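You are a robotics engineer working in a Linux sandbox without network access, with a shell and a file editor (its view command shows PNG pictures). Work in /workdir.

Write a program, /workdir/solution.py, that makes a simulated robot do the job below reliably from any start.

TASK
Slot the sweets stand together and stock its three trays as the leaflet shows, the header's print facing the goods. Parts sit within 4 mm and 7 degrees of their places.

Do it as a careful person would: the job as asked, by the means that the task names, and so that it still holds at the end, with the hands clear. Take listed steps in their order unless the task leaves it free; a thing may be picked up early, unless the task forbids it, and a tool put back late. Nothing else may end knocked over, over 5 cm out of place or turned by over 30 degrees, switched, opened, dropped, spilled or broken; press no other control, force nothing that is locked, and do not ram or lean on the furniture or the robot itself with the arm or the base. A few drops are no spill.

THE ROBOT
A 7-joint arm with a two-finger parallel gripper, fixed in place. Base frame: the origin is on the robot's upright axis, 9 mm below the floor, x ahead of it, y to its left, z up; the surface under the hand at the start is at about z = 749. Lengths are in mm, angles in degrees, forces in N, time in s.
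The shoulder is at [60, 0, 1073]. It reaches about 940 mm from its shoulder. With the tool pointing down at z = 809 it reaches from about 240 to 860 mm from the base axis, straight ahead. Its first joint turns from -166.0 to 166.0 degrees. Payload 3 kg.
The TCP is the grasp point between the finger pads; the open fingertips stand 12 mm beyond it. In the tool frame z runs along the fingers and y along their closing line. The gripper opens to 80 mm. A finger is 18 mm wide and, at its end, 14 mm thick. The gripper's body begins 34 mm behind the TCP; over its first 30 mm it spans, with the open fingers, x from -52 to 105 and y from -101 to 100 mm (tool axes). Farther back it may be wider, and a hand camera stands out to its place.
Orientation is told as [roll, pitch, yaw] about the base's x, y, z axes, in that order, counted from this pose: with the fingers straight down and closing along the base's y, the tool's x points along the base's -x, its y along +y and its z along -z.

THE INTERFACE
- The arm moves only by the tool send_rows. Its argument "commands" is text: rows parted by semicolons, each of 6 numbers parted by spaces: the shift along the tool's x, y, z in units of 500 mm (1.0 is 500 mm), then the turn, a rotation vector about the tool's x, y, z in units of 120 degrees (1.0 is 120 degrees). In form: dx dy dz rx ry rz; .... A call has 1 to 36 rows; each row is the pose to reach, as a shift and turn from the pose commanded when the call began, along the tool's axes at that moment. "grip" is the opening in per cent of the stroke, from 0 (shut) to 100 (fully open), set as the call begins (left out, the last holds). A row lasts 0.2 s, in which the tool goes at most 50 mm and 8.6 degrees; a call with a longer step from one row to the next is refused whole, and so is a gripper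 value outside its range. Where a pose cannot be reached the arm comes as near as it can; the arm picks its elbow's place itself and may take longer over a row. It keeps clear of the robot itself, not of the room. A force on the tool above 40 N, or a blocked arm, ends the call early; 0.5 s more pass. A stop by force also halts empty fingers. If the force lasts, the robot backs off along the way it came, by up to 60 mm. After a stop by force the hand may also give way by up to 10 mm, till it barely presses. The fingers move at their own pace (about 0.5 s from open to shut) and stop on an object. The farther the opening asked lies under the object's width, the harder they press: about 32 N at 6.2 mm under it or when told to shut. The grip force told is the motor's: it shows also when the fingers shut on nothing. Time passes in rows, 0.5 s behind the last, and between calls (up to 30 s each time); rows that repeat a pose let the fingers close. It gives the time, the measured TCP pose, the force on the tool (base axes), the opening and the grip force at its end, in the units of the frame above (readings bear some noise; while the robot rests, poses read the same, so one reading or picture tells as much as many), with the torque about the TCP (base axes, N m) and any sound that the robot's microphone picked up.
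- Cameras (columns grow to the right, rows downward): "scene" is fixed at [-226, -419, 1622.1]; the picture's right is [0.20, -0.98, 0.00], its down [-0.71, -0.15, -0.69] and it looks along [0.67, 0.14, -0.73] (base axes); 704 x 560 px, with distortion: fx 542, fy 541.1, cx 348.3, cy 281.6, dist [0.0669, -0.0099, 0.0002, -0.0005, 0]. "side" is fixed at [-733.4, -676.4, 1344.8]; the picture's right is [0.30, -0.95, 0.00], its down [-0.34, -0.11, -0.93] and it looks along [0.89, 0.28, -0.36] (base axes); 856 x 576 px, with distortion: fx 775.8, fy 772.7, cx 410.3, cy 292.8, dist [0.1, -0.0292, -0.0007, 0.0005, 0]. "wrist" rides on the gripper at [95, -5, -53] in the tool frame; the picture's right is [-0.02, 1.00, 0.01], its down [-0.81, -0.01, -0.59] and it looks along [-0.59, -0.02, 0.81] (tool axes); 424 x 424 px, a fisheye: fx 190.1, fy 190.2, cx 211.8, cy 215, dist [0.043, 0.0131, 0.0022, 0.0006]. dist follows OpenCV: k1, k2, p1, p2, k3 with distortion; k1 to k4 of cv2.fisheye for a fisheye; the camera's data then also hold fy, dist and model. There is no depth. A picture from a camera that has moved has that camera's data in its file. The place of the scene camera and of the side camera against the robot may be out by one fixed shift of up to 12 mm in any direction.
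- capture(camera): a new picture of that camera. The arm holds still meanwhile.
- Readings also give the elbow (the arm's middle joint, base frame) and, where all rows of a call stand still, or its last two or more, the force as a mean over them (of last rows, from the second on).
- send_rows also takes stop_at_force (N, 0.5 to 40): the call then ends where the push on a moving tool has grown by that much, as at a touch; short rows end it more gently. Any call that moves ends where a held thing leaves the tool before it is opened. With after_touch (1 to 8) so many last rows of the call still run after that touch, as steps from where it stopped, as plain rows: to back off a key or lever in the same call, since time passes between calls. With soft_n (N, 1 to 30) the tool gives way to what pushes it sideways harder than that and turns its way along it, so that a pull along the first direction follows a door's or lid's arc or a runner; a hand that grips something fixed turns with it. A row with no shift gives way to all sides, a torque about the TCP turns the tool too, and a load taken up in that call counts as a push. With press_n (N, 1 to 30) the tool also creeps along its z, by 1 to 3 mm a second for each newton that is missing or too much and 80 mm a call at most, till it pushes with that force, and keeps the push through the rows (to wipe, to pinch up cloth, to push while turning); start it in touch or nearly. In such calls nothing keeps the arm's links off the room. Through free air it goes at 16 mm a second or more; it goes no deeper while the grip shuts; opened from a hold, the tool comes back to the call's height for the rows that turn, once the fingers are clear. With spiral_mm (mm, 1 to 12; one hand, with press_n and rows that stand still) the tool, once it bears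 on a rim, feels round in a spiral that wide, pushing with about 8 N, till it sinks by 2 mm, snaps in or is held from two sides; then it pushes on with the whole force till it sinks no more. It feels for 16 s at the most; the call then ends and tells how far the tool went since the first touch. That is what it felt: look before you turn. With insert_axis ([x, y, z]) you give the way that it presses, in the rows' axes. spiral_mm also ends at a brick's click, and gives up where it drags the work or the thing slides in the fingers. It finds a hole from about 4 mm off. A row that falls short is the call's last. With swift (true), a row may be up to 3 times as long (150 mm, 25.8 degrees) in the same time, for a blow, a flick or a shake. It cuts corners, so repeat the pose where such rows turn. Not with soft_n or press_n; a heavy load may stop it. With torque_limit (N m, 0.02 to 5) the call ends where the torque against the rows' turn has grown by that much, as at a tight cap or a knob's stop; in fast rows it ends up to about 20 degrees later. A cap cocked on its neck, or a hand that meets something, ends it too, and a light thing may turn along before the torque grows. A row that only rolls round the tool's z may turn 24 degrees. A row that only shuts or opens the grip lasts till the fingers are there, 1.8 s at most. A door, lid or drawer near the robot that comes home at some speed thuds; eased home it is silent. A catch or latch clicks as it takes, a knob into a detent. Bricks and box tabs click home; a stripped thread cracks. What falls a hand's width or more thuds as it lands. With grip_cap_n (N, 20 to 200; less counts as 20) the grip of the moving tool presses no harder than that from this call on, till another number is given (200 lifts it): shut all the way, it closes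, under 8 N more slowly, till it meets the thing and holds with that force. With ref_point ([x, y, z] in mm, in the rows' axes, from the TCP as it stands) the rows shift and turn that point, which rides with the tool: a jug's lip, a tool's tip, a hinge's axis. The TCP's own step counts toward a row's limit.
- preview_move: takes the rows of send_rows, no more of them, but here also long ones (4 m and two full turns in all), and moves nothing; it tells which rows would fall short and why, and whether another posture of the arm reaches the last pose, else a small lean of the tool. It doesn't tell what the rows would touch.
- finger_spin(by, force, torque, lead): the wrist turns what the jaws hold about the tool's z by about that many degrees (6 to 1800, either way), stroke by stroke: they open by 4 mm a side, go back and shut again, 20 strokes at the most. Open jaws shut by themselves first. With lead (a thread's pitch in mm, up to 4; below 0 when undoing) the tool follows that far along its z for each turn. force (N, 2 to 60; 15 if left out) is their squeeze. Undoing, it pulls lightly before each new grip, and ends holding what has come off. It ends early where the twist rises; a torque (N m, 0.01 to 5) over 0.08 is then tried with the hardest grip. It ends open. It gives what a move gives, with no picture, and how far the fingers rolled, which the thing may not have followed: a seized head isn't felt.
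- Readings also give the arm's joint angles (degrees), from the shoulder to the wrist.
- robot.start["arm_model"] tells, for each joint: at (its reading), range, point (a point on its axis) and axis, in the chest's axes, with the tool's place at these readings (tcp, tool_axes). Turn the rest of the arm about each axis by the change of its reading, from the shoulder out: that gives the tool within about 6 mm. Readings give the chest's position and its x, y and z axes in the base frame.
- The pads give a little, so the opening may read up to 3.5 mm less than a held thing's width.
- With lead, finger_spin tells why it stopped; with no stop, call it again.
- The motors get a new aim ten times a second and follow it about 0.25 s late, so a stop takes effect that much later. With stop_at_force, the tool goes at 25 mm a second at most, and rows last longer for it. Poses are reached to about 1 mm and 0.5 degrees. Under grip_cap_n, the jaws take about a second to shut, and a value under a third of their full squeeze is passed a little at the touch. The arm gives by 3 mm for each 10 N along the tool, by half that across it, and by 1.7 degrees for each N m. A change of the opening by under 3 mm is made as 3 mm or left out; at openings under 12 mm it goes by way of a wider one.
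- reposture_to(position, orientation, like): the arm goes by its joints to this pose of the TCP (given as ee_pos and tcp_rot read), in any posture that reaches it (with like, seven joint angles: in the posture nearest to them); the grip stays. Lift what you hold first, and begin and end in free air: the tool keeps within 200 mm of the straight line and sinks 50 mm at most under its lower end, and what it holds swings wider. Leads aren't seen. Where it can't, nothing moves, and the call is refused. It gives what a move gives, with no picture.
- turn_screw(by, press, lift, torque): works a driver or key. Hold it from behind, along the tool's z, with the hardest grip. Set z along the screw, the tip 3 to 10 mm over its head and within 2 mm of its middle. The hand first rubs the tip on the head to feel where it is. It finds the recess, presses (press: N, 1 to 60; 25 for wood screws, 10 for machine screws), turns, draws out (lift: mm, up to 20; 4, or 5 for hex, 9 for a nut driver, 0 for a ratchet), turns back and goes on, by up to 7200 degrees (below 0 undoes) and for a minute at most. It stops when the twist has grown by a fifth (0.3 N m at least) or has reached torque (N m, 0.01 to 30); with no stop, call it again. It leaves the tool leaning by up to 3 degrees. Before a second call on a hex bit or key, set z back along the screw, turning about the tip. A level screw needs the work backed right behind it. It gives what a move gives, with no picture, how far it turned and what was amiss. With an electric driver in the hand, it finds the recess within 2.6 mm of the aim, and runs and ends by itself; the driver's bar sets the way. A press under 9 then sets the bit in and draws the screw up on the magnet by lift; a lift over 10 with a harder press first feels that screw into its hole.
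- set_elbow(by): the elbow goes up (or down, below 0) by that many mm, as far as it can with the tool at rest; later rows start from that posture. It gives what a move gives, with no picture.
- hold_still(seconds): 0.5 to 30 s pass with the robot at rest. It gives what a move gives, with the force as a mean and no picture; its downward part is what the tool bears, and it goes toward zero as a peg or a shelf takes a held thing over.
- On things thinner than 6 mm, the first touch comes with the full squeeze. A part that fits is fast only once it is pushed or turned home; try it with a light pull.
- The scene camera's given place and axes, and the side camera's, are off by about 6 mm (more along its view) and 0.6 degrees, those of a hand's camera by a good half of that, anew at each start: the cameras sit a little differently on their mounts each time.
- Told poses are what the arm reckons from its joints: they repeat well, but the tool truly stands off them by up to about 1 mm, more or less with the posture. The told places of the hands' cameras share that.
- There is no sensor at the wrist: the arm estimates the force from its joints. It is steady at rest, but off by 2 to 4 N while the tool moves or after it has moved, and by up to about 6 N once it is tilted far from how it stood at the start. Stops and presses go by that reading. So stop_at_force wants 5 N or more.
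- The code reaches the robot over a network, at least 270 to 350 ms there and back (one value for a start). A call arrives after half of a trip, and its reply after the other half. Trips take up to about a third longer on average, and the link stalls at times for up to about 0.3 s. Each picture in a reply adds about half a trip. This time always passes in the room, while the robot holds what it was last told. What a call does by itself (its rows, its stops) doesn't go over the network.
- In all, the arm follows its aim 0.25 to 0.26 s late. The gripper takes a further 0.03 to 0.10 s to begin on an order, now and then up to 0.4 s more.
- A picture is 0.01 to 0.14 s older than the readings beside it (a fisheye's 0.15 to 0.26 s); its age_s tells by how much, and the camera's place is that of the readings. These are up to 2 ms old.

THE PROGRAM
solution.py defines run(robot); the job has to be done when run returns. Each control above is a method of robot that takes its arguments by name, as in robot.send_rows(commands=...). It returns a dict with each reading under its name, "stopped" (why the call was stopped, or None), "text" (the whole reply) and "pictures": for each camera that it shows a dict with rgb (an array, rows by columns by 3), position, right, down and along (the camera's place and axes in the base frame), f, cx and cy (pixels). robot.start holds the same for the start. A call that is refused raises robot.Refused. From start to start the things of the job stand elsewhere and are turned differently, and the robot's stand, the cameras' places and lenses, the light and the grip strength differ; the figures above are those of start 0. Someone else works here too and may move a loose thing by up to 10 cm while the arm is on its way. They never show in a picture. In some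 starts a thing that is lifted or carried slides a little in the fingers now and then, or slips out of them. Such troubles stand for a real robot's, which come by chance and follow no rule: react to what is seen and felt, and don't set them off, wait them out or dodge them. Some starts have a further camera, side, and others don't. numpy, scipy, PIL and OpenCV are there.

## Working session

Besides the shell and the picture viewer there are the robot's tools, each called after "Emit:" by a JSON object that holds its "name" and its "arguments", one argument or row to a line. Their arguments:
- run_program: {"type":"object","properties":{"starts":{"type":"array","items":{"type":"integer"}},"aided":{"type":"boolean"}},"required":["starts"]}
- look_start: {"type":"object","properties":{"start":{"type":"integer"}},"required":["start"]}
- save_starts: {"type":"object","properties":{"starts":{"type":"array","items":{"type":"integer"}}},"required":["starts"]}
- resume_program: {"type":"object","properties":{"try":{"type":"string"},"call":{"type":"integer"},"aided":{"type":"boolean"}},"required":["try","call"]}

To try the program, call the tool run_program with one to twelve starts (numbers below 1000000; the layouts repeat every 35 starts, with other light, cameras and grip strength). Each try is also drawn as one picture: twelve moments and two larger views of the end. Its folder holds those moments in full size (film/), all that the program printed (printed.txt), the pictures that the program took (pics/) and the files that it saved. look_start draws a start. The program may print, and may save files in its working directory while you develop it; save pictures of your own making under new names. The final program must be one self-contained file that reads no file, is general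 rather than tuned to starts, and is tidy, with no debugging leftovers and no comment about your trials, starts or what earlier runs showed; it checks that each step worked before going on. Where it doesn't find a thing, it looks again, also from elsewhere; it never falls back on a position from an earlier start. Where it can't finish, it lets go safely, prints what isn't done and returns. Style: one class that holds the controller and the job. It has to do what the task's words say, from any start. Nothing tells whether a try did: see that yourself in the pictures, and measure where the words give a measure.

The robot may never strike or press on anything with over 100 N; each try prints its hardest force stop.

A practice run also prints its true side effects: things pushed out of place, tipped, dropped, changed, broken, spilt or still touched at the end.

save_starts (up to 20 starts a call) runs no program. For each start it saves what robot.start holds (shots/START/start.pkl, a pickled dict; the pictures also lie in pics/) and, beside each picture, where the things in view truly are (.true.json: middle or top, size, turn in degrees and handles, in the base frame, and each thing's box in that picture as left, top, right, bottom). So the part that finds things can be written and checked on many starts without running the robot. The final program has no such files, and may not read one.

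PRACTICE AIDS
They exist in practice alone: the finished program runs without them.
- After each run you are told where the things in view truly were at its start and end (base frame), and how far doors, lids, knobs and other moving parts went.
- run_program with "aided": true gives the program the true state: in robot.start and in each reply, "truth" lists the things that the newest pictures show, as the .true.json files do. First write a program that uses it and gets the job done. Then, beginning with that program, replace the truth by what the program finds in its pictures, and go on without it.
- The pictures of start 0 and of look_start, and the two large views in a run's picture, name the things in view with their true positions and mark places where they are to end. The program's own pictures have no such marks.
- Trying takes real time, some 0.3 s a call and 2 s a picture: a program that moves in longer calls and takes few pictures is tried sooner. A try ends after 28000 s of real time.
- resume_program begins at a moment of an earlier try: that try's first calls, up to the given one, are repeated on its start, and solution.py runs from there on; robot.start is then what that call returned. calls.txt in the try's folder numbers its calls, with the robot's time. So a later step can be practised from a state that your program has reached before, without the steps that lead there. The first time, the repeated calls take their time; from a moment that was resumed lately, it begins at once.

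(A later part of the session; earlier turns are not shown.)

```bash
cd /workdir && sed -n 1,520p final.py
```

```text
"""Slots the sweets stand together and stocks it as its leaflet shows.

Every part has an edge model. The models are found in the hand camera's pictures and fitted to
them, which also gives the table's height, the kit's size and the error of the camera's mount.
Lengths are in mm and angles in degrees; a pose is a 4 x 4 matrix in the robot's base frame.
"""
import contextlib
import functools
import itertools
from collections import Counter

import cv2
import numpy as np
from numpy.linalg import inv, norm
from scipy.ndimage import distance_transform_edt
from scipy.optimize import linear_sum_assignment
from scipy.spatial import Delaunay, cKDTree
from scipy.spatial.transform import Rotation

X, Y, Z = np.eye(3)


class Record:
    """Named values."""

    def __init__(self, **values):
        self.__dict__.update(values)


# ------------------------------------------------------------------------------------ geometry

def shift(x=0.0, y=0.0, z=0.0):
    pose = np.eye(4)
    pose[:3, 3] = x, y, z
    return pose


def turn(vector):
    """The pose that turns about a rotation vector."""
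    pose = np.eye(4)
    pose[:3, :3] = cv2.Rodrigues(np.radians(np.asarray(vector, float)))[0]
    return pose


def about(pose, change):
    """A change that is given in a pose's frame, told in the base frame."""
    return pose @ change @ inv(pose)


def motion(six):
    """The pose of a shift and a rotation vector."""
    return shift(*six[:3]) @ turn(six[3:])


def amount(pose):
    """The shift and the rotation vector of a pose."""
    return np.r_[pose[:3, 3], Rotation.from_matrix(pose[:3, :3]).as_rotvec(degrees=True)]


def carried(pose, points):
    return np.asarray(points, float) @ pose[:3, :3].T + pose[:3, 3]


def heading(vector):
    return np.degrees(np.arctan2(vector[1], vector[0]))


def wrapped(angle, period=360):
    return (angle + period / 2) % period - period / 2


def tilt(up):
    """The rotation vector of the least turn that takes the upright to a direction."""
    axis = np.array([-up[1], up[0], 0])
    return axis * np.degrees(np.arctan2(norm(axis), up[2])) / (norm(axis) + 1e-12)


def upright(pose):
    return pose[2, 2] > 0.9


def levelled(pose):
    """The pose itself if it is upright, else a level one in its place with x the way it has fallen."""
    return pose if upright(pose) else shift(*pose[:3, 3]) @ turn(heading(pose[:3, 2]) * Z)


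def arch(heights):
    """Heights that rise a step early, sink a step late and do not dip in between."""
    padded = np.pad(heights, 1, "edge")
    heights = np.maximum.reduce([padded[:-2], heights, padded[2:]])
    return np.minimum(np.maximum.accumulate(heights), np.maximum.accumulate(heights[::-1])[::-1])


def block(x, y, depth, width, low, high):
    """The lowest and the highest corner of an upright block round (x, y)."""
    return [[x - depth / 2, y - width / 2, low], [x + depth / 2, y + width / 2, high]]


def box_corners(boxes):
    return boxes[:, list(itertools.product((0, 1), repeat=3)), [0, 1, 2]]


def depth_in(boxes, points):
    """How deep each point lies in the nearest of the boxes; below 0 outside them."""
    over = np.maximum(boxes[:, 0] - points[:, None], points[:, None] - boxes[:, 1])
    return -(norm(np.maximum(over, 0), axis=2) + np.minimum(over.max(2), 0)).min(1)


def blocked(boxes, points, eye):
    """Which points the boxes hide from the eye."""
    rays = eye - points
    slope = 1 / np.where(abs(rays) < 1e-9, 1e-9, rays)
    hidden = np.zeros(len(points), bool)
    for low, high in boxes:
        a, b = (low + 0.05 - points) * slope, (high - 0.05 - points) * slope
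        hidden |= np.minimum(a, b).max(1).clip(0) < np.maximum(a, b).min(1).clip(None, 1)
    return hidden


def skin(boxes, step):
    """Points all over the faces of the boxes."""
    points = []
    for low, high in boxes:
        lines = [np.linspace(a, b, int((b - a) / step) + 2) for a, b in zip(low, high)]
        grid = np.stack(np.meshgrid(*lines), -1).reshape(-1, 3)
        points.append(grid[((grid == low) | (grid == high)).any(1)])
    return np.vstack(points)


def directions(step):
    """Unit vectors that point all ways."""
    points = skin(np.array([block(0, 0, 2, 2, -1, 1)]), step)
    return points / norm(points, axis=1)[:, None]


def patch(x, y, depth, width, height):
    """Points all over a level rectangle."""
    return np.unique(skin(np.array([block(x, y, depth, width, height, height)]), 5), axis=0)


def shape(solids, cuts=(), rings=(), least=1):
    """The model of a body of blocks: points along its edges (at least so many on each), their
    directions, and its bulk."""
    blocks = np.array(list(solids) + list(cuts), float)
    lines = [np.unique(blocks[:, :, k].round(3)) for k in range(3)]
    middles = np.stack(np.meshgrid(*[(g[1:] + g[:-1]) / 2 for g in lines], indexing="ij"), -1)
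    filled = np.zeros(middles.shape[:3], bool)
    for number, (low, high) in enumerate(blocks):
        filled[((middles > low) & (middles < high)).all(-1)] = number < len(solids)

    points, ways = [], []
    for k, (a, b) in enumerate([(1, 2), (0, 2), (0, 1)]):
        cells = np.moveaxis(np.pad(filled, 1).astype(int), k, 2)
        runs = np.diff((np.diff(np.diff(cells, axis=0), axis=1) != 0).astype(int), axis=2)
        for (i, j, first), (_, _, last) in zip(np.argwhere(runs > 0), np.argwhere(runs < 0)):
            low, high = lines[k][first] + 1.5, lines[k][last] - 1.5
            count = max(least, int((high - low) / 2))
            edge = np.zeros((count, 3))
            edge[:, a], edge[:, b] = lines[a][i], lines[b][j]
            edge[:, k] = low + (np.arange(count) + 0.5) / count * (high - low)
            points.append(edge)
            ways.append(np.tile(np.eye(3)[k], (count, 1)))
    angles = np.linspace(0, 2 * np.pi, 48, endpoint=False)[:, None]
    for *centre, radius in rings:
        points.append(centre + radius * (np.cos(angles) * X + np.sin(angles) * Y))
        ways.append(np.cos(angles) * Y - np.sin(angles) * X)

    boxes, left = [], filled.copy()
    while left.any():
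        low = np.argwhere(left)[0]
        high = low + 1
        for step in np.eye(3, dtype=int):
            while ((high + step <= filled.shape).all()
                   and filled[tuple(map(slice, low, high + step))].all()):
                high += step
        left[tuple(map(slice, low, high))] = False
        boxes.append([[g[i] for g, i in zip(lines, corner)] for corner in (low, high)])
    return Record(points=np.vstack(points), ways=np.vstack(ways), boxes=np.array(boxes),
                  size=np.array([g[-1] - g[0] for g in lines]), round=False)


def tube_shape(diameter, height):
    solids = [block(0, 0, diameter * np.cos(a), diameter * np.sin(a), 0, height)
              for a in np.radians([15, 30, 45, 60, 75])]
    model = shape(solids, rings=[(0, 0, z, diameter / 2) for z in (0, height)])
    return Record(points=model.points[-96:], ways=model.ways[-96:], boxes=np.array(solids),
                  size=np.array([diameter, diameter, height], float), round=True)


def tray_shape(pockets=(), rings=()):
    """The model of a tray. In its bulk, round pockets count as square ones."""
    solids = [block(0, 0, 48, 231, 0, 21), block(0, 0, 48, 270, 0, 5)]
    cuts = [block(0, y, 25.4, 7.4, 0, 5) for y in SIDES] + list(pockets)
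    model = shape(solids, cuts, rings)
    model.boxes = shape(solids, cuts + [block(x, y, 1.7 * r, 1.7 * r, POCKET_FLOOR, z) for x, y, z, r in rings]).boxes
    return model


@functools.lru_cache
def falls(model):
    """The ways in which goods or a board can lie on the table: their pose there and what they look like."""
    boxes = [block(0, 0, *model.size[:2], 0, model.size[2])] if model.round else model.boxes
    poses = [shift(-model.size[2] / 2, 0, model.size[abs(yaw) // 90] / 2) @ turn(90 * Y) @ turn(yaw * Z)
             for yaw in ((0,) if model.round else (90, -90) if model is BOARD else (0, 90))]
    return [(pose, shape(np.sort(carried(pose, boxes), axis=1))) for pose in poses]


def new_part(name, pose, seat=None):
    """A thing in the room. seat is its pose on the base, once it has been put there."""
    return Record(name=name, shape=SHAPES[name], pose=pose, seat=seat)


def set_poses(parts, poses):
    for part, pose in zip(parts, poses):
        part.pose = pose


# ------------------------------------------------------------------------------------- the kit
# Sizes are those of the kit's drawing; the real kit is this times a factor that is measured.
# A part's origin is the middle of its underside; on the stand, x runs to the back, y to the left.

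SIDES = (122, -122)
SLOT_FLOOR = 4
POST = 77
POCKET_FLOOR = 5
RACK_FLOOR = 5
RACK_PITCH = 35
FIVE, FOUR = (90, 45, 0, -45, -90), (84, 28, -28, -84)

BASE = shape([block(0, 0, 200, 280, 0, 18)],
             [block(0, y, 181.2, 6.6, SLOT_FLOOR, 18) for y in SIDES])
BOARD = shape([block(0, 0, 180, 6, 0, 26), block(25, 0, 130, 6, 0, 56),
               block(51, 0, 78, 6, 0, 86), block(POST, 0, 26, 6, 0, 180),
               block(-66, 0, 24, 6, 0, 40), block(-14, 0, 24, 6, 0, 70),
               block(38, 0, 24, 6, 0, 100)], [block(POST, 0, 4.8, 6, 155, 180)], least=8)
HEADER = shape([block(0, 0, 4, 270, 0, 100)], [block(0, y, 4, 7, 0, 25) for y in SIDES], least=16)
RACK = shape([block(0, 0, 100, 200, 0, 23.3)], [block(x, 0, 7, 182, RACK_FLOOR, 23.3) for x in (0, -RACK_PITCH)])
SMALL_PACK = shape([block(0, 0, 21.1, 39.1, 0, 60.2)])
LARGE_PACK = shape([block(0, 0, 31, 50, 0, 75.3)])
TUBE = tube_shape(34.2, 76)

SHEET_HEIGHT, SHEET_WIDTH, SHEET_SLOPE = 320, 452, 60
SHEET_SIZES = np.array([0.88, 0.96])
PANEL, PANEL_SCALE = np.array([50, -139, 0]), 0.365
LEAFLET = shape([block(SHEET_HEIGHT / 2, 0, SHEET_HEIGHT, SHEET_WIDTH, -0.2, 0),
                 block(*PANEL[:2], *PANEL_SCALE * BASE.size[:2], 0, 0.1)])
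LEAFLET.boxes = np.array([block(x, 0, 8, SHEET_WIDTH, -0.2, 0) for x in range(4, SHEET_HEIGHT, 8)])

TIERS = [
    Record(tray="white tray", x=-66, z=26, pockets=FIVE, between=47.7, goods=SMALL_PACK,
           shape=tray_shape([block(0, y, 24.3, 42.3, POCKET_FLOOR, 21) for y in FIVE]),
           stock=["mint pack"] * 2 + ["lemon pack"] + ["cherry pack"] * 2),
    Record(tray="black tray", x=-14, z=56, pockets=FIVE, between=59, goods=TUBE,
           shape=tray_shape(rings=[(0, y, 21, 18) for y in FIVE]),
           stock=["hazelnut tube"] * 2 + ["peanut tube"] * 2 + ["raisin tube"]),
    Record(tray="brown tray", x=38, z=86, pockets=FOUR, between=58.8, goods=LARGE_PACK,
           shape=tray_shape([block(0, y, 34.3, 53.2, POCKET_FLOOR, 21) for y in FOUR]),
           stock=["rose pack"] * 2 + ["pistachio pack"] * 2)]

TRAYS = [tier.tray for tier in TIERS]
GOODS = [name for tier in TIERS for name in tier.stock]
LOOSE = TRAYS + GOODS
BOARDS = ["side board"] * 2
SLOTTED = BOARDS + ["header"]
SHAPES = {"base": BASE, "side board": BOARD, "header": HEADER, "rack": RACK, "leaflet": LEAFLET,
          **{tier.tray: tier.shape for tier in TIERS},
          **{name: tier.goods for tier in TIERS for name in tier.stock}}
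BEARERS = {BOARD: BASE, HEADER: BOARD, **{tier.shape: BOARD for tier in TIERS},
           **{tier.goods: tier.shape for tier in TIERS}}

COLOURS = {"mint pack": (85, 176, 168), "lemon pack": (230, 220, 60), "cherry pack": (200, 52, 64),
           "hazelnut tube": (215, 112, 52), "peanut tube": (52, 78, 145),
           "raisin tube": (102, 67, 120), "rose pack": (225, 189, 194),
           "pistachio pack": (192, 204, 155), "white tray": (210, 205, 195),
           "black tray": (62, 61, 63), "brown tray": (112, 80, 60), "base": (205, 165, 108),
           "wood": (130, 95, 55), "paper": (185, 178, 170), "print": (100, 36, 46),
           "table": (65, 90, 110)}
# The share of its height at which the print on goods is least like their own colour.
MARKS = {name: 0.66 if name in ("cherry pack", "rose pack", "pistachio pack") else 0.2 for name in GOODS}


# ------------------------------------------------------------------------------------ the robot

FINGERS_DOWN = np.diag([-1.0, 1, -1, 1])
TIP = 12
STROKE = 80
CAMERA = np.array([90, 0, -52])
SIGHT = np.array([-0.3, 0, 0.954])
ROW_UNITS = np.array([500] * 3 + [120] * 3)
TURN_STEP = 0.5

UPPER_ARM, FOREARM, WRIST_OFFSET, HAND_LENGTH = 326.6, 392.8, 88, 207
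FOREARM_KINK, FOREARM_BULGE = 12, 55
SPAN = (232, 710)
LEAST_BEND = -25
MID_TWIST, EASY_TWIST, TWIST = 45, 150, 184
LINK = np.array([80 * way for way in directions(0.25) if way[2] <= 0])

RIG = (4, 4, 5, 0.4, 0.4, 0.4, 0.04, 15)
ON_TABLE = (3, 3, 0, 0, 0, 2)
NEAR, WIDE = (5, 3, 2, 2), (10, 8, 6, 4, 3, 2, 2)
HOVER = 45
GOODS_HEIGHT, STAND_HEIGHT = 70, 225
ROOM = 1300
TRAVEL_MARGIN = 18
HOPELESS = 1000


def told_pose(reading):
    pose = shift(*reading["ee_pos"])
    pose[:3, :3] = Rotation.from_euler("xyz", reading["tcp_rot"], degrees=True).as_matrix()
    return pose @ FINGERS_DOWN


def camera_pose(lens):
    pose = shift(*lens["position"])
    pose[:3, :3] = Rotation.from_matrix(np.column_stack([lens["right"], lens["down"], lens["along"]])).as_matrix()
    return pose


def hand_boxes(opening):
    """The bulk of the hand in the tool's frame; the fingers come first."""
    fingers = [block(0, side * (opening / 2 + middle), width, thick, low, high)
               for side in (1, -1)
               for middle, width, thick, low, high in [(7, 18, 14, -8, TIP), (11, 20, 18, -20, -8),
                                                       (15, 21, 24, -34, -20)]]
    return np.array(fingers + [
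        block(0, 0, 40, 204, -50, -34), block(0, 0, 54, 204, -105, -50),
        block(0, 0, 100, 190, -230, -105), block(-38, 0, 36, 42, -86, -45),
        block(90, 0, 40, 42, -88, -47), block(50, 0, 50, 20, -100, -68)])


@functools.lru_cache
def hand_skin(opening):
    """Points on the hand and on the camera's line of sight to what it holds."""
    boxes = hand_boxes(opening)
    return np.vstack([skin(boxes[:6], 4), skin(np.delete(boxes[6:], 2, 0), 6), skin(boxes[8:9], 15),
                      np.linspace(CAMERA, [20, 0, -10], 20)])


def hold(place, yaw, lean, width, cost, sink=0.0, forward=0.0):
    """A way to hold a part: where on it, the hand's turn and lean there, and what is between the fingers."""
    return Record(place=place, width=width, cost=cost,
                  pose=turn(yaw * Z) @ shift(forward, 0, -sink) @ turn(lean * Y) @ FINGERS_DOWN)


def usable(model, holds):
    """Those of the holds in which the part is clear of the hand's body and well clear of its camera."""
    def gaps(way):
        points = carried(inv(shift(*way.place) @ way.pose), skin(model.boxes, 8))
        return -depth_in(hand_boxes(0)[6:], points).max(), norm(points - CAMERA, axis=1).min()

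    return [way for way in holds if np.greater(gaps(way), (4, 22)).all()]


def reach_of_tips(lean):
    """How far under the TCP the fingertips of a leaning hand come."""
    return TIP * np.cos(np.radians(lean)) + 9 * abs(np.sin(np.radians(lean)))


def goods_holds(model):
    """Holds by the top; the bite is how far down the fingers come."""
    return [hold(model.size * Z, yaw, lean, model.size[1 - yaw // 90], 150 / bite - 5 + abs(lean) / 10,
                 bite - reach_of_tips(lean), lean / 7 * (abs(lean) > 40))
            for bite in (28, 20, 16, 12, 9.5) for lean in (0, -8, 8, -16, 16, -25, 25, -35, 35, -46)
            for yaw in ((0,) if model.round else (0, 90)) if bite > 6 + abs(lean) / 5]


def lying_holds(model):
    """Holds from above for goods that have fallen over."""
    holds = []
    for (pose, body), yaw, lean in itertools.product(falls(model), range(0, 360, 90), (0, -16, 16, -32, 32, -50, 50)):
        way = hold(model.size * Z / 2, yaw, lean, body.size[0 if yaw % 180 else 1], 15 + yaw % 180 / 15 + abs(lean) / 10,
                   min(24 - body.size[2] / 2, body.size[2] / 2 - 4) - reach_of_tips(lean))
        way.pose = turn(-amount(pose)[3:]) @ way.pose
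        holds.append(way)
    return holds


def tray_holds(tier):
    """Holds across a tray, and with the fingers in two of its pockets."""
    return [hold((0, y, 0), 90, lean, 48, abs(y) / 10 + abs(lean) / 10, -15 - abs(lean) / 10)
            for y in (0, 25, -25, 50, -50) for lean in range(-30, 31, 10)] + [
            hold((0, y, 21), 0, lean, tier.between, 6 + abs(y) / 10 + abs(lean) / 5)
            for y in tier.pockets[1:-1] for lean in (0, -8, 8)]


def board_holds():
    """Holds by the faces of the highest tab and of the post, across the post, and with only the
    fingertips across it, for a board that lies flat."""
    return [hold((x, 0, z), 0, lean, 6, (z - 84) * 0.7 - lean / 10)
            for x, lean in [(20, -20), (23, -26), (27, -26), (30, -32), (32, -39), (32, -46)]
            for z in (84, 88, 92, 94)] + [
            hold((POST, 0, 172), yaw, lean, 6, 8 + yaw / 20 + abs(lean) / 10)
            for yaw in (0, 180) for lean in (-40, -20, 0, 20)] + [
            hold((POST, 0, 170), yaw, lean, 26, 12 + abs(lean) / 10)
            for yaw in (90, -90) for lean in range(-45, 46, 15)] + [
            hold((POST, 0, z), yaw, lean, 26, z / 4, forward=np.sign(lean) * (reach_of_tips(90 - abs(lean)) - 1.5))
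            for z in (125, 165) for yaw in (90, -90) for lean in (45, -45, 54, -54, 90, -90)]


def header_holds():
    """Holds by the top edge; the best ones show the camera the far end."""
    return [hold((0, y * side, 91), 90 * side, lean, 4, (y / 30) ** 2 - y / 20 + abs(lean) / 6)
            for side in (1, -1) for y in range(-90, 91, 30) for lean in (-30, -20, -12, 0, 10, 20, 26)]


def gate(point, rim, depth, slack, nudges, sway=()):
    """A point of a part that has to get by depth past a rim, which lies so high over the point's
    place. It may be off by slack along x and y. The way in is searched with one nudge aside for
    each try, and with the shifts of sway on the way down."""
    return Record(point=np.array(point), rim=rim, depth=depth, slack=np.array(slack), nudges=nudges, sway=sway)


SPIRAL = np.array([np.sqrt(k) * np.array([np.cos(2.4 * k), np.sin(2.4 * k)]) for k in (0, *range(20))])
CROSS = np.array([(0, 0)] + [way for k in range(1, 6) for way in [(0, k), (0, -k), (k, 0), (-k, 0)]])
SWAY = [(x, y, z) for z in (-2, -3.3, -4.6) for x, y in [(0, 0), (2, 0), (-2, 0), (0, 0), (0, 2), (0, -2), (0, 0)]]

# twins: the turns after which a part is as good as before.
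# tip: how a long part is tipped, so that it passes its gates one at a time.
# drop: how far it may slide into its seat by itself where there is no room for the fingers.
# play, rest: how loosely it sits in its seat, and where it is picked up.
# askew: how it slants when one side has caught on the rim.
# doubt: how much better a picture has to fit before it counts as having slid in the fingers.
HANDLING = {
    BOARD: Record(
        twins=[0], tip=0 * X, drop=0, squeeze=200, doubt=0.12, play=(0.5, 0.2, 0.05, 1.2, 0.02, 0.1),
        rest=(1, 0.5, 0, 1.5, 0, 0.5), gates=[gate((0, 0, 0), 14, 7.5, (1.2, 0.4), SPIRAL * (0.4, 0.7))], askew=4 * Y,
        holds=usable(BOARD, board_holds())),
    HEADER: Record(
        twins=[0], tip=-2 * X, drop=0, squeeze=200, doubt=0.05, play=(0.5, 4, 0.05, 0.02, 0.5, 0.2),
        gates=[gate((0, y, 0), 50, 5.5, (0.3, 0.6), SPIRAL * (0, 1)) for y in SIDES] + [
               gate((0, y, 25), 25, 5.5, (0.3, 0.6), CROSS * (0.7, 1.2), SWAY) for y in SIDES], askew=6 * X, rest=(0.5, 2, 0, 0, 3, 0.5),
        holds=usable(HEADER, header_holds())),
    **{tier.shape: Record(
        twins=[0, 180], tip=-2 * X, drop=0, squeeze=200, doubt=0.05, play=(0.5, 1.5, 0.05, 0.02, 0.1, 0.2),
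        gates=[gate((0, y, 0), 14, 5.5, (0.6, 0.5), SPIRAL[:10] * pitch)
               for y, pitch in zip(SIDES, [(0.5, 0.8), (0.8, 0.5)])], askew=3.3 * X,
        rest=(1, 1, 0, 0, 0, 1), holds=usable(tier.shape, tray_holds(tier))) for tier in TIERS},
    **{tier.goods: Record(
        twins=range(0, 360, 10 if tier.goods.round else 180), tip=0 * X, drop=11.5, squeeze=20, doubt=0.12,
        play=(0.5, 0.5, 0.05, 0.2, 0.2, 0.5), gates=[gate((0, 0, 0), 16, 4.5, (0.5, 0.5), SPIRAL * 0.8)], askew=4 * Y,
        rest=(1, 1, 0, 0, 0, 1), holds=goods_holds(tier.goods) + lying_holds(tier.goods)) for tier in TIERS}}
PRESSES = [hold((0, 0, 0), yaw, lean, 0, abs(lean) / 3 + abs(wrapped(yaw, 180)) / 60, -reach_of_tips(lean))
           for yaw in range(0, 360, 15) for lean in range(-48, 49, 12)]


def project(lens, points):
    """Pixels of points that are given in the camera's frame."""
    x, y, z = np.moveaxis(points, -1, 0)
    k = lens.get("dist", np.zeros(5))
    if lens.get("model") == "fisheye":
        r = np.hypot(x, y) + 1e-9
        angle = np.arctan2(r, z)
        gain = angle * np.polyval([k[3], k[2], k[1], k[0], 1], angle ** 2) / r
        u, v = x * gain, y * gain
    else:
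        a, b = x / z.clip(1), y / z.clip(1)
        r2 = (a * a + b * b).clip(0, 2)
        gain = np.polyval([k[4], k[1], k[0], 1], r2)
        u = a * gain + 2 * k[2] * a * b + k[3] * (r2 + 2 * a * a)
        v = b * gain + 2 * k[3] * a * b + k[2] * (r2 + 2 * b * b)
    return np.stack([lens["f"] * u + lens["cx"], lens.get("fy", lens["f"]) * v + lens["cy"]], -1)


def sample(image, pixels, how=cv2.INTER_LINEAR):
    return cv2.remap(image, pixels.astype(np.float32), None, how)


def tint(rgb):
    """Colours as two figures for hue and saturation and a lesser one for brightness."""
    r, g, b = np.moveaxis(np.asarray(rgb, np.float32), -1, 0)
    value = np.maximum(np.maximum(r, g), b) + 6
    return np.stack([(r - (g + b) / 2) / value, 0.87 * (g - b) / value, 0.35 * np.log(value)], -1)


def likeness(tints, colour):
    return np.exp(-0.5 * ((tints - tint(colour)) ** 2).sum(-1) / 0.2 ** 2)


def top_face(model):
    """Points on the faces of a model that lie at its very top."""
    points = skin(model.boxes, 2.5)
    points = points[points[:, 2] > model.size[2] - 0.1]
    return points[(abs(points[:, :2]) < model.size[:2] / 2 - 1).all(1)]


class Setback(Exception):
    """A step that did not work out."""


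class SweetsStand:
    """The controller and the job."""

    def __init__(self, robot):
        self.robot = robot
        self.reading = robot.start
        self.tool = told_pose(robot.start)
        self.mount = inv(self.tool) @ camera_pose(robot.start["pictures"]["wrist"])
        self.shoulder = np.add(robot.start["chest position"], robot.start["arm_model"]["point"][1])
        self.table = 742.0
        self.scale = 0.96
        self.mount_error = {name: np.eye(4) for name in robot.start["pictures"]}
        scene = robot.start["pictures"]["scene"]
        eye, along = np.array(scene["position"]), np.array(scene["along"])
        self.middle = eye + along * (self.table - eye[2]) / along[2]
        self.parts = []
        self.base = self.rack = self.leaflet = self.stock = self.area = self.rack_place = None
        self.steps, self.moved_aside, self.thwarted = [], [], []
        self.passed_over = 0
        self.ceiling = GOODS_HEIGHT
        self.held = self.grip = self.task = None

    # ---------------------------------------------------------------------------------- seeing

    def note_tool(self, pose):
        if self.held:
            self.held.pose = pose @ inv(self.tool) @ self.held.pose
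        self.tool = pose
```

```bash
cd /workdir && sed -n 520,960p final.py
```

```text
    def sized(self, pose):
        """The map from the drawing's sizes in a part's frame to the base frame."""
        return pose @ np.diag([self.scale] * 3 + [1])

    def centre(self, part):
        return carried(self.sized(part.pose), part.shape.size * Z / 2)

    def offset(self, x=0.0, y=0.0, z=0.0):
        """A shift by lengths of the drawing."""
        return shift(*self.scale * np.array([x, y, z]))

    def scaled(self, pose):
        """A pose whose shift is given in lengths of the drawing."""
        return shift(*(self.scale - 1) * pose[:3, 3]) @ pose

    def look(self, camera="wrist"):
        """A new picture, with its camera's pose and the pixels that show the room."""
        lens = self.robot.capture(camera=camera)["pictures"][camera]
        rgb = np.asarray(lens["rgb"], np.float32)
        told = camera_pose(lens)
        if camera == "wrist":
            self.note_tool(told @ inv(self.mount))
        rows, columns = np.indices(rgb.shape[:2])
        ring = np.hypot(columns - lens["cx"], rows - lens["cy"]).astype(int)
        light = np.bincount(ring.ravel(), rgb.mean(2).ravel()) / np.bincount(ring.ravel()).clip(1)
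        clear = np.pad((ring < np.flatnonzero(light > 15).max() - 4)[3:-3, 3:-3], 3)
        return Record(camera=camera, lens=lens, told=told, rgb=cv2.GaussianBlur(rgb, (0, 0), 0.6),
                      clear=clear.astype(np.uint8), tool=self.tool, opening=self.reading["width"])

    def eye(self, view):
        return view.told @ self.mount_error[view.camera]

    def pixels(self, view, points):
        return project(view.lens, carried(inv(self.eye(view)), points))

    def in_sight(self, view, points, parts):
        """Which of the points the picture shows, past the hand and the given parts."""
        eye = self.eye(view)[:3, 3]
        pixels = self.pixels(view, points).round().astype(int)
        columns, rows = pixels.clip(0, np.array(view.clear.shape[::-1]) - 1).T
        seen = view.clear[rows, columns] > 0
        bodies = [(view.tool, hand_boxes(view.opening)[:10] + [[-2], [2]])]
        for pose, boxes in bodies + [(self.sized(part.pose), part.shape.boxes) for part in parts]:
            back = inv(pose)
            local, origin = carried(back, points[seen]), carried(back, eye)
            hidden = blocked([(boxes[:, 0].min(0), boxes[:, 1].max(0))], local, origin)
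            hidden[hidden] = blocked(boxes, local[hidden], origin)
            seen[seen] = ~hidden
        return seen

    def edges(self, view, part, others):
        """The points on a part's edges that a picture shows, and the edges' directions."""
        points, ways, size = part.shape.points, part.shape.ways, part.shape.size
        pose = self.sized(part.pose)
        if part.shape.round:
            eye = carried(inv(pose), self.eye(view)[:3, 3])
            spread = np.degrees(np.arccos(min(1, size[0] / 2 / norm(eye[:2]))))
            line = np.linspace([size[0] / 2, 0, 2], [size[0] / 2, 0, size[2] - 2], 36)
            sides = [carried(turn(Z * (heading(eye) + a)), line) for a in (spread, -spread)]
            points, ways = np.vstack([points] + sides), np.vstack([ways, np.tile(Z, (72, 1))])
        points = carried(pose, points)
        seen = self.in_sight(view, points, others)
        return points[seen], ways[seen] @ part.pose[:3, :3].T

    def match(self, view, points, ways, reach):
        """For points on edges: how far off the picture's nearest edge is, in pixels, how much
        that counts, and how the pixel moves across the edge when the point moves."""
        pixels = self.pixels(view, points)
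        slopes = np.stack([self.pixels(view, points + 0.01 * e) - pixels for e in np.eye(3)], -1) * 100
        along = np.einsum("nij,nj->ni", slopes, ways)
        length = norm(along, axis=1) + 1e-9
        along /= length[:, None]
        across = along[:, ::-1] * [1, -1]
        steps = np.arange(-reach - 1, reach + 1.1, 0.5)
        line = pixels[:, None] + steps[:, None] * across[:, None]
        profile = sum(sample(view.rgb, line + k * along[:, None], cv2.INTER_CUBIC) for k in (-1, 0, 1)) / 3
        contrast = norm(profile[:, 2:] - profile[:, :-2], axis=2)
        contrast *= np.sqrt(100 / (profile.mean((1, 2)) + 15))[:, None]
        before, at, after, steps = contrast[:, :-2], contrast[:, 1:-1], contrast[:, 2:], steps[2:-2]
        merit = (at >= before) * (at > after) * np.sqrt((at - 2).clip(0)) * np.exp(-(steps / reach) ** 2)
        best = np.arange(len(points)), merit.argmax(1)
        before, at, after = before[best], at[best], after[best]
        miss = steps[best[1]] + (0.25 * (after - before) / (2 * at - before - after).clip(1e-6)).clip(-1, 1)
        share = length.clip(0, 1)
        a, b = cKDTree(pixels).query_pairs(3, output_type="ndarray").T
        gap = abs(((pixels[a] - pixels[b]) * across[a]).sum(1))
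        crowded = (gap > 0.4) & (gap < 2.5) & (abs((across[a] * across[b]).sum(1)) > 0.7)
        share[np.r_[a[crowded], b[crowded]]] *= 0.15
        return Record(miss=miss, share=share, sure=((at - 3) / 5).clip(0, 1) * (merit[best] > 0),
                      slope=np.einsum("ni,nij->nj", across, slopes))

    def fit(self, groups, views, spread, reaches=(8, 5, 3, 2, 2), pivot=None, rig=(0,) * 8):
        """Moves each rigid group of parts till its edges lie on those of the pictures.

        spread tells how far a group may be off along and about the axes of the pivot, which is its
        first part unless given. rig tells the same of the camera's mount, then of the kit's size
        and of the table's height. Gives for each group the share of its edges that was found."""
        moved = [part for group in groups for part in group]
        scene = moved + [part for part in self.parts if part not in moved]
        spreads = np.r_[rig, np.tile(spread, len(groups))]
        gone = np.zeros(len(spreads))
        for reach in reaches:
            pivots = [levelled(group[0].pose) if pivot is None else pivot for group in groups]
            rows, matches, owners = [], [], []
            for view, (number, group) in itertools.product(views, enumerate(groups)):
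                points, ways = map(np.vstack, zip(*[self.edges(view, p, scene) for p in group]))
                if len(points) < 6:
                    continue
                found = self.match(view, points, ways, reach)
                row = np.zeros((len(points), len(spreads)))
                for first, sign, frame in ((0, -1, self.eye(view)), (8 + 6 * number, 1, pivots[number])):
                    lever = np.radians(np.cross(points - frame[:3, 3], found.slope))
                    row[:, first:first + 6] = sign * np.hstack([found.slope @ frame[:3, :3], lever @ frame[:3, :3]])
                row[:, 6] = (found.slope * (points - pivots[number][:3, 3])).sum(1)
                row[:, 7] = found.slope[:, 2]
                rows.append(row * spreads)
                matches.append([found.miss, found.share, found.sure])
                owners.append(np.full(len(points), number))
            if not rows:
                return np.zeros(len(groups))
            rows, (miss, share, sure) = np.vstack(rows), np.hstack(matches)
            left = miss
            for width in (0.6, 0.4, 0.25, 0.2):
                weighted = rows.T * share * sure / (1 + (left / (width * reach)) ** 2)
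                step = np.linalg.solve(weighted @ rows + np.eye(len(gone)), weighted @ miss - gone)
                left = miss - rows @ step
            gone += step
            step *= spreads
            self.mount_error[views[0].camera] = self.mount_error[views[0].camera] @ motion(step[:6])
            self.scale *= 1 + step[6]
            self.table += step[7]
            for group, frame, six in zip(groups, pivots, step[8:].reshape(-1, 6)):
                change = shift(z=step[7]) @ about(frame, motion(six))
                for part in group:
                    part.pose = change @ shift(*step[6] * (part.pose - frame)[:3, 3]) @ part.pose
        owners = np.concatenate(owners)
        hits = np.bincount(owners, share * sure * (abs(left) < 1), len(groups))
        return hits / (np.bincount(owners, share, len(groups)) + 3)

    def refit(self, group, views, spread):
        """Fits a group anew. Long edges fit anywhere along their length, so shifts that way are tried too."""
        poses, size = [part.pose for part in group], group[0].shape.size[:2]
        best = None
        for slip in (0, 5, -5, 10, -10, 15, -15) if size.max() > 100 else (0,):
            set_poses(group, [shift(*slip * poses[0][:3, size.argmax()]) @ pose for pose in poses])
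            quality = self.fit([group], views, spread, NEAR)[0] - 0.05 * bool(slip)
            if best is None or quality > best[0]:
                best = quality, [part.pose for part in group]
            if best[0] > 0.92:
                break
        set_poses(group, best[1])
        return best[0]

    def plan_view(self, views, grid, height):
        """The pictures laid on a level plane: their tints, their weights and the edges' directions."""
        points = grid + Z * (self.table + height * self.scale)
        coarse = points[::3, ::3]
        screens = [part for part in self.parts if part.shape in (LEAFLET, HEADER)]
        tints, weights, edges = [], [], 0
        for view in views:
            rgb = sample(view.rgb, self.pixels(view, points))
            seen = self.in_sight(view, coarse.reshape(-1, 3), screens).reshape(coarse.shape[:2])
            rays = self.eye(view)[:3, 3] - coarse
            weight = cv2.erode(seen.astype(np.uint8), None) * (
                view.lens["f"] ** 2 * rays[..., 2] / norm(rays, axis=2) ** 3).clip(0, 1) ** 1.5
            weight = cv2.resize(weight.astype(np.float32), rgb.shape[1::-1])
            slope = cv2.Sobel(rgb, -1, 1, 0) + 1j * cv2.Sobel(rgb, -1, 0, 1)
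            edges = edges + weight * (slope ** 2).sum(2) / ((abs(slope) ** 2).sum(2) + 35 * (rgb.mean(2) + 15))
            tints.append(tint(rgb))
            weights.append(weight)
        total = sum(weights) + 1e-4
        return Record(tints=np.array(tints), weights=np.array(weights) / total, edges=edges / total)

    def search(self, views, centre, radius, wanted, cell=3.0, count=4):
        """The likeliest poses on the table for each wanted thing, the best first, with a score.

        A wanted thing has edge points with their directions, level patches of known colour and the
        headings to be tried."""
        line = np.arange(-radius, radius, cell)
        grid = np.stack(np.meshgrid(centre[0] + line, centre[1] + line, [0]), -1)[:, :, 0]
        plans = {}

        def plan(height):
            if height not in plans:
                plans[height] = self.plan_view(views, grid, height)
            return plans[height]

        def gather(image, points, weights, yaw):
            cells = carried(turn(Z * yaw), points)[:, :2] * self.scale / cell
            half = int(abs(cells).max()) + 2
            kernel = np.zeros((2 * half + 1,) * 2, np.float32)
            for corner in itertools.product((0, 1), repeat=2):
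                near = np.floor(cells).astype(int) + corner
                np.add.at(kernel, tuple(near.T[::-1] + half), weights * (1 - abs(cells - near)).prod(1))
            return cv2.filter2D(image, -1, kernel, borderType=cv2.BORDER_CONSTANT)

        results = []
        for thing in wanted:
            heights = thing.points[:, 2].round()
            alike = [(plan(h).weights * likeness(plan(h).tints, colour)).sum(0)
                     for points, colour in thing.patches for h in [points[0, 2].round()]]
            best, best_yaw = np.zeros((2,) + grid.shape[:2], np.float32)
            for yaw in thing.yaws:
                ways = ((thing.ways @ [1, 1j, 0]) * np.exp(1j * np.radians(yaw + 90))) ** 2 / len(heights)
                score = sum(gather(half(plan(h).edges).astype(np.float32), thing.points[heights == h],
                                   half(ways[heights == h]), yaw)
                            for h in np.unique(heights) for half in (np.real, np.imag))
                for image, (points, _) in zip(alike, thing.patches):
                    score *= gather(image, points, 1 / len(points), yaw)
                best_yaw[score > best] = yaw
                best = np.maximum(best, score)
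            for part in self.parts:
                best[norm(grid[..., :2] - part.pose[:2, 3], axis=2) < 20 * (part.name in GOODS)] = 0
            found = []
            for _ in range(count):
                row, column = np.unravel_index(best.argmax(), best.shape)
                pose = shift(*grid[row, column] + Z * self.table) @ turn(Z * best_yaw[row, column])
                found.append((float(best[row, column]), pose))
                cv2.circle(best, (int(column), int(row)), int(22 / cell), 0, -1)
            results.append(found)
        return results

    def unknown_edges(self, views, place, radius=260, cell=1.7):
        """Points round a place at which most of the pictures show the same edge, though no known
        thing is there. A pixel counts only for the best point along its ray."""
        line = np.arange(-radius, radius, cell)
        grid = np.stack(np.meshgrid(place[0] + line, place[1] + line, [self.table]), -1)[:, :, 0]
        found = []
        for height in range(0, 250, 2):
            total = 0
            for view in views:
                rgb = sample(view.rgb, self.pixels(view, grid + height * Z))
                slope = np.dstack([cv2.Sobel(rgb, -1, 1, 0), cv2.Sobel(rgb, -1, 0, 1)])
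                total += slope / np.sqrt(cv2.dilate((slope ** 2).sum(2), None) + 25 * (rgb.mean(2) + 15))[..., None]
            votes = norm(total, axis=2) / len(views)
            found.append(np.dstack([grid + height * Z, votes])[votes > 0.55])
        points, votes = np.vstack(found)[:, :3], np.vstack(found)[:, 3]
        wins = 0
        for view in views:
            columns, rows = self.pixels(view, points).round().astype(int).clip(0, len(view.rgb) - 1).T
            best = np.zeros(view.clear.shape)
            np.maximum.at(best, (rows, columns), votes)
            wins += (votes > cv2.dilate(best, None)[rows, columns] - 0.03) & self.in_sight(view, points, [])
        points = points[(wins > len(views) / 2) & (points[:, 2] > self.table + 3)]
        for part in self.parts:
            points = points[depth_in(part.shape.boxes, carried(inv(self.sized(part.pose)), points)) < -5]
        return points[::len(points) // 20000 + 1]

    def lay_on(self, model, cloud):
        """Poses that lay the upper edges of a model on a cloud of points: for each side up, the
        best few of many random ones, each improved by random steps."""
        random, cell, middle = np.random.default_rng(0), 3, model.size * Z / 2
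        corner = cloud.min(0) - 30
        cells = ((cloud - corner) / cell).astype(int)
        empty = np.ones(cells.max(0) + 10, bool)
        empty[tuple(cells.T)] = False
        distance = distance_transform_edt(empty, cell)
        body = shape([block(0, 0, *model.size[:2], 0, model.size[2])]) if model.round else model

        def turns(guesses):
            return Rotation.from_euler("xyz", guesses[:, 3:], degrees=True).as_matrix()

        def nearness(guesses, points, reach):
            places = points @ turns(guesses).transpose(0, 2, 1) + guesses[:, None, :3]
            gaps = distance[tuple(((places - corner) / cell).astype(int).clip(0, cells.max(0) + 9).T)]
            return (1 / (1 + (gaps / reach) ** 2)).mean(0)

        for side in map(turn, [0 * X, 90 * X, 180 * X, -90 * X, 90 * Y, -90 * Y]):
            upper = body.points[depth_in(body.boxes, body.points + side[2, :3]) < -0.5]
            upper = upper[~blocked(body.boxes, upper, 1e4 * side[2, :3])]
            points = carried(side, random.choice(upper, 80) - middle) * self.scale
            guesses = random.normal(size=(20000, 6)) * [0, 0, 0, 15, 15, 360]
            guesses[:, :3] = random.choice(cloud, 20000) - np.einsum("nij,nj->ni", turns(guesses), random.choice(points, 20000))
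            for count, reach in [(600, 10), (200, 5), (40, 3)]:
                guesses = guesses[np.argsort(-nearness(guesses, points, reach))[:count]]
                for _ in range(50):
                    moved = guesses + random.normal(size=guesses.shape) * random.uniform(0, reach, (count, 1))
                    better = nearness(moved, points, reach) > nearness(guesses, points, reach)
                    guesses[better] = moved[better]
            for _ in range(3):
                if len(guesses):
                    best = guesses[[nearness(guesses, points, 3).argmax()]]
                    guesses = guesses[norm((guesses - best)[:, :3], axis=1) > 15]
                    pose = shift(*best[0, :3])
                    pose[:3, :3] = turns(best)[0]
                    yield pose @ side @ self.offset(*-middle)

    def lay_on_colour(self, name, views, place, radius=260, cell=5):
        """The best fitting poses of a tube that has its plain upper end at that point round a place
        at which the pictures show most of its colour, apart from the goods that are known."""
        line = np.arange(-radius, radius, cell)
        grid = place + np.stack(np.meshgrid(line, line, np.arange(15, 200, cell)), -1).reshape(len(line), -1, 3)
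        total = 0
        for view in views:
            alike = likeness(tint(view.rgb), COLOURS[name])
            for part in self.parts:
                if part.name in GOODS:
                    pixels = self.pixels(view, carried(self.sized(part.pose), part.shape.points))
                    cv2.fillConvexPoly(alike, cv2.convexHull(pixels.astype(np.int32)), 0)
            total += sample(cv2.GaussianBlur(alike, (0, 0), 4), self.pixels(view, grid))
        spot = shift(*grid.reshape(-1, 3)[total.argmax()])
        tubes = [new_part(name, spot @ turn(tilt(up)) @ self.offset(z=-0.75 * TUBE.size[2])) for up in directions(0.5)]
        tubes.sort(key=lambda tube: -self.fit([[tube]], views, (8, 8, 8, 25, 25, 25), (8, 6, 5, 4, 3), spot)[0])
        return [tube.pose for tube in tubes[:10]]

    @staticmethod
    def outline(model, colour, level=0):
        """What to search for to find a thing by its top, when it stands so high over the table."""
        top = (model.points[:, 2] > model.size[2] - 0.1) & (abs(model.ways[:, 2]) < 0.1)
        step = 180 if model.round else np.clip(600 / model.size[:2].max(), 2.5, 12)
        return Record(points=model.points[top] + level * Z, ways=model.ways[top],
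                      patches=[(top_face(model) + level * Z, colour)], yaws=np.arange(0, 180, step))

    # ---------------------------------------------------------------------------------- moving

    def stance(self, pose):
        """A tool pose as the arm sees it: radius, bearing, height, two leans and the twist."""
        way = pose[:3, 3] - self.shoulder
        local = turn(-heading(way) * Z) @ pose @ FINGERS_DOWN
        lean = tilt(local[:3, 2])
        twist = wrapped(heading((turn(-lean) @ local)[:3, 0]) - MID_TWIST) + MID_TWIST
        return np.array([norm(way[:2]), heading(way), way[2], lean[0], lean[1], twist])

    def present_stance(self):
        """The tool's stance, with the twist counted the way round that the wrist has gone."""
        stance = self.stance(self.tool)
        stance[5] -= 360 * round((stance[5] + self.reading["joint angles"][6]) / 360)
        return stance

    def posed(self, stance):
        radius, bearing, height, sideways, inward, twist = stance
        return (shift(*self.shoulder) @ turn(bearing * Z) @ shift(radius, 0, height)
                @ turn([sideways, inward, 0]) @ turn(twist * Z) @ FINGERS_DOWN)

    def arm(self, pose):
        """Where the top of the hand, the wrist and the elbow are at a tool pose."""
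        top = carried(pose, -HAND_LENGTH * Z)
        across = np.cross(pose[:3, 2], np.cross(pose[:3, 2], top - self.shoulder))
        wrist = top + WRIST_OFFSET * across / norm(across)
        way = wrist - self.shoulder
        span = norm(way)
        bend = np.arccos(np.clip((UPPER_ARM ** 2 + span ** 2 - FOREARM ** 2) / (2 * UPPER_ARM * span), -1, 1))
        up = Z - way * way[2] / span ** 2
        return top, wrist, self.shoulder + UPPER_ARM * (np.cos(bend) * way / span + np.sin(bend) * up / norm(up))

    def strain(self, pose):
        """A cost that grows as a tool pose nears the arm's limits, and is endless beyond them."""
        _, wrist, elbow = self.arm(pose)
        _, bearing, _, sideways, inward, twist = self.stance(pose)
        span = norm(wrist - self.shoulder)
        ahead, _, up = carried(turn(-bearing * Z), wrist - elbow)
        bend = np.degrees(np.arctan2(ahead, -up)) - FOREARM_KINK + inward
        swing = np.degrees(np.arctan2(abs(sideways), max(abs(bend), 12)))
        wound = swing + abs(twist - MID_TWIST)
        slack = min(SPAN[1] - span, span - SPAN[0], bend - LEAST_BEND - 0.6 * abs(sideways),
                    TWIST - max(0, span - 600) / 6 - wound)
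        if slack <= 0:
            return np.inf
        return 25 / (slack + 5) + swing / 15 + abs(twist) / 200 + max(0, wound - EASY_TWIST) / 4 + 6 * (bend < 5)

    def within_reach(self, stance):
        """The stance, moved in or out as far as it takes for the arm to span it."""
        stance = np.array(stance, float)
        for _ in range(3):
            span = norm(self.arm(self.posed(stance))[1] - self.shoulder)
            stance[0] += np.clip(span, *SPAN) - span
        return stance

    def relief(self, margin, without=None, floor=0):
        """A map of how high things stand over the table, each of them widened by a margin."""
        columns = []
        for part in self.parts:
            if part is not without:
                corners = carried(self.sized(part.pose), box_corners(part.shape.boxes))
                columns += [corners.reshape(-1, 3)] if part.shape.round else list(corners)
        heights = np.zeros((2 * ROOM, 2 * ROOM), np.float32)
        for corners in sorted(columns, key=lambda corners: corners[:, 2].max()):
            outline = cv2.convexHull(((corners[:, :2] + ROOM) * 16).astype(np.int32))
            height = corners[:, 2].max() - self.table
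            cv2.fillConvexPoly(heights, outline, height, shift=4)
            cv2.polylines(heights, [outline], True, height, 2 * margin - 1, shift=4)
        return Record(heights=heights, margin=margin, floor=floor)

    def overlap(self, relief, points):
        """How far the points have to rise to be clear of everything by the map's margin."""
        columns, rows = (points[:, :2] + ROOM + 0.5).astype(int).clip(0, 2 * ROOM - 1).T
        return (relief.heights[rows, columns].clip(relief.floor) - points[:, 2]).max() + self.table + relief.margin

    def bulk(self, pose, opening):
        """Points on the hand and the forearm at a tool pose."""
        top, wrist, elbow = self.arm(pose)
        forearm, left = np.linspace(wrist, elbow, 9)[:5], np.cross(Z, wrist - self.shoulder)
        links = np.vstack([top, forearm, forearm + FOREARM_BULGE * left / norm(left)])
        return np.vstack([carried(pose, hand_skin(round(opening))), (links[:, None] + LINK).reshape(-1, 3)])

    def stepped(self, goal, point=(0, 0, 0), weights=np.eye(2), give=0.3):
        """The motors go by whole millimetres along the base's axes and by TURN_STEP about them.
        Gives the pose on that grid which takes a point of the tool nearest to where the goal has it."""
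        angles = amount(goal @ inv(self.tool))[3:]
        options = []
        for turns in itertools.product((-1, 0, 1), repeat=3):
            turned = ((angles / TURN_STEP).round() + turns) * TURN_STEP
            pose = about(shift(*self.tool[:3, 3]), turn(turned)) @ self.tool
            way = carried(goal, point) - carried(pose, point)
            for steps in way.round() + list(itertools.product((-1, 0, 1), (-1, 0, 1), [0])):
                options.append((norm(np.r_[weights @ (steps - way)[:2], (turned - angles) / give]), shift(*steps) @ pose))
        return min(options, key=lambda option: option[0])[1]

    def note(self, reading):
        """Takes in what the robot tells after a move."""
        self.reading = reading
        self.note_tool(told_pose(reading))
        if self.held and (reading["width"] < 1.5 or "left the tool" in reading["text"]):
            part, self.held = self.held, None
            self.parts.remove(part)
            raise Setback(f"the {part.name} slipped out")

    def send(self, poses, **options):
        """Takes the tool through the poses. Tells whether it got to the end."""
        for first in range(0, len(poses), 30):
            rows = [amount(inv(self.tool) @ pose) / ROW_UNITS for pose in poses[first:first + 30]]
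            self.note(self.robot.send_rows(
                commands="; ".join(" ".join(f"{v:.6f}" for v in row) for row in rows), **options))
            if self.reading["stopped"] or "out of reach" in self.reading["text"]:
                return False
        return True

    def slide(self, *goals, step=20, **options):
        """Takes the tool to the goals in straight lines."""
        poses = [self.tool]
        for goal in goals:
            start = poses[-1]
            way = amount(inv(start) @ goal)
            count = int(max(norm(way[:3]) / step, norm(way[3:]) / min(step, 7.5))) + 1
            poses += [start @ motion(way * (k + 1) / count) for k in range(count)]
        return self.send(poses[1:] + poses[-1:], **options)

    def set_fingers(self, opening, **options):
        self.send([self.tool] * 5, grip=min(100.0, 100 * opening / STROKE), **options)
```

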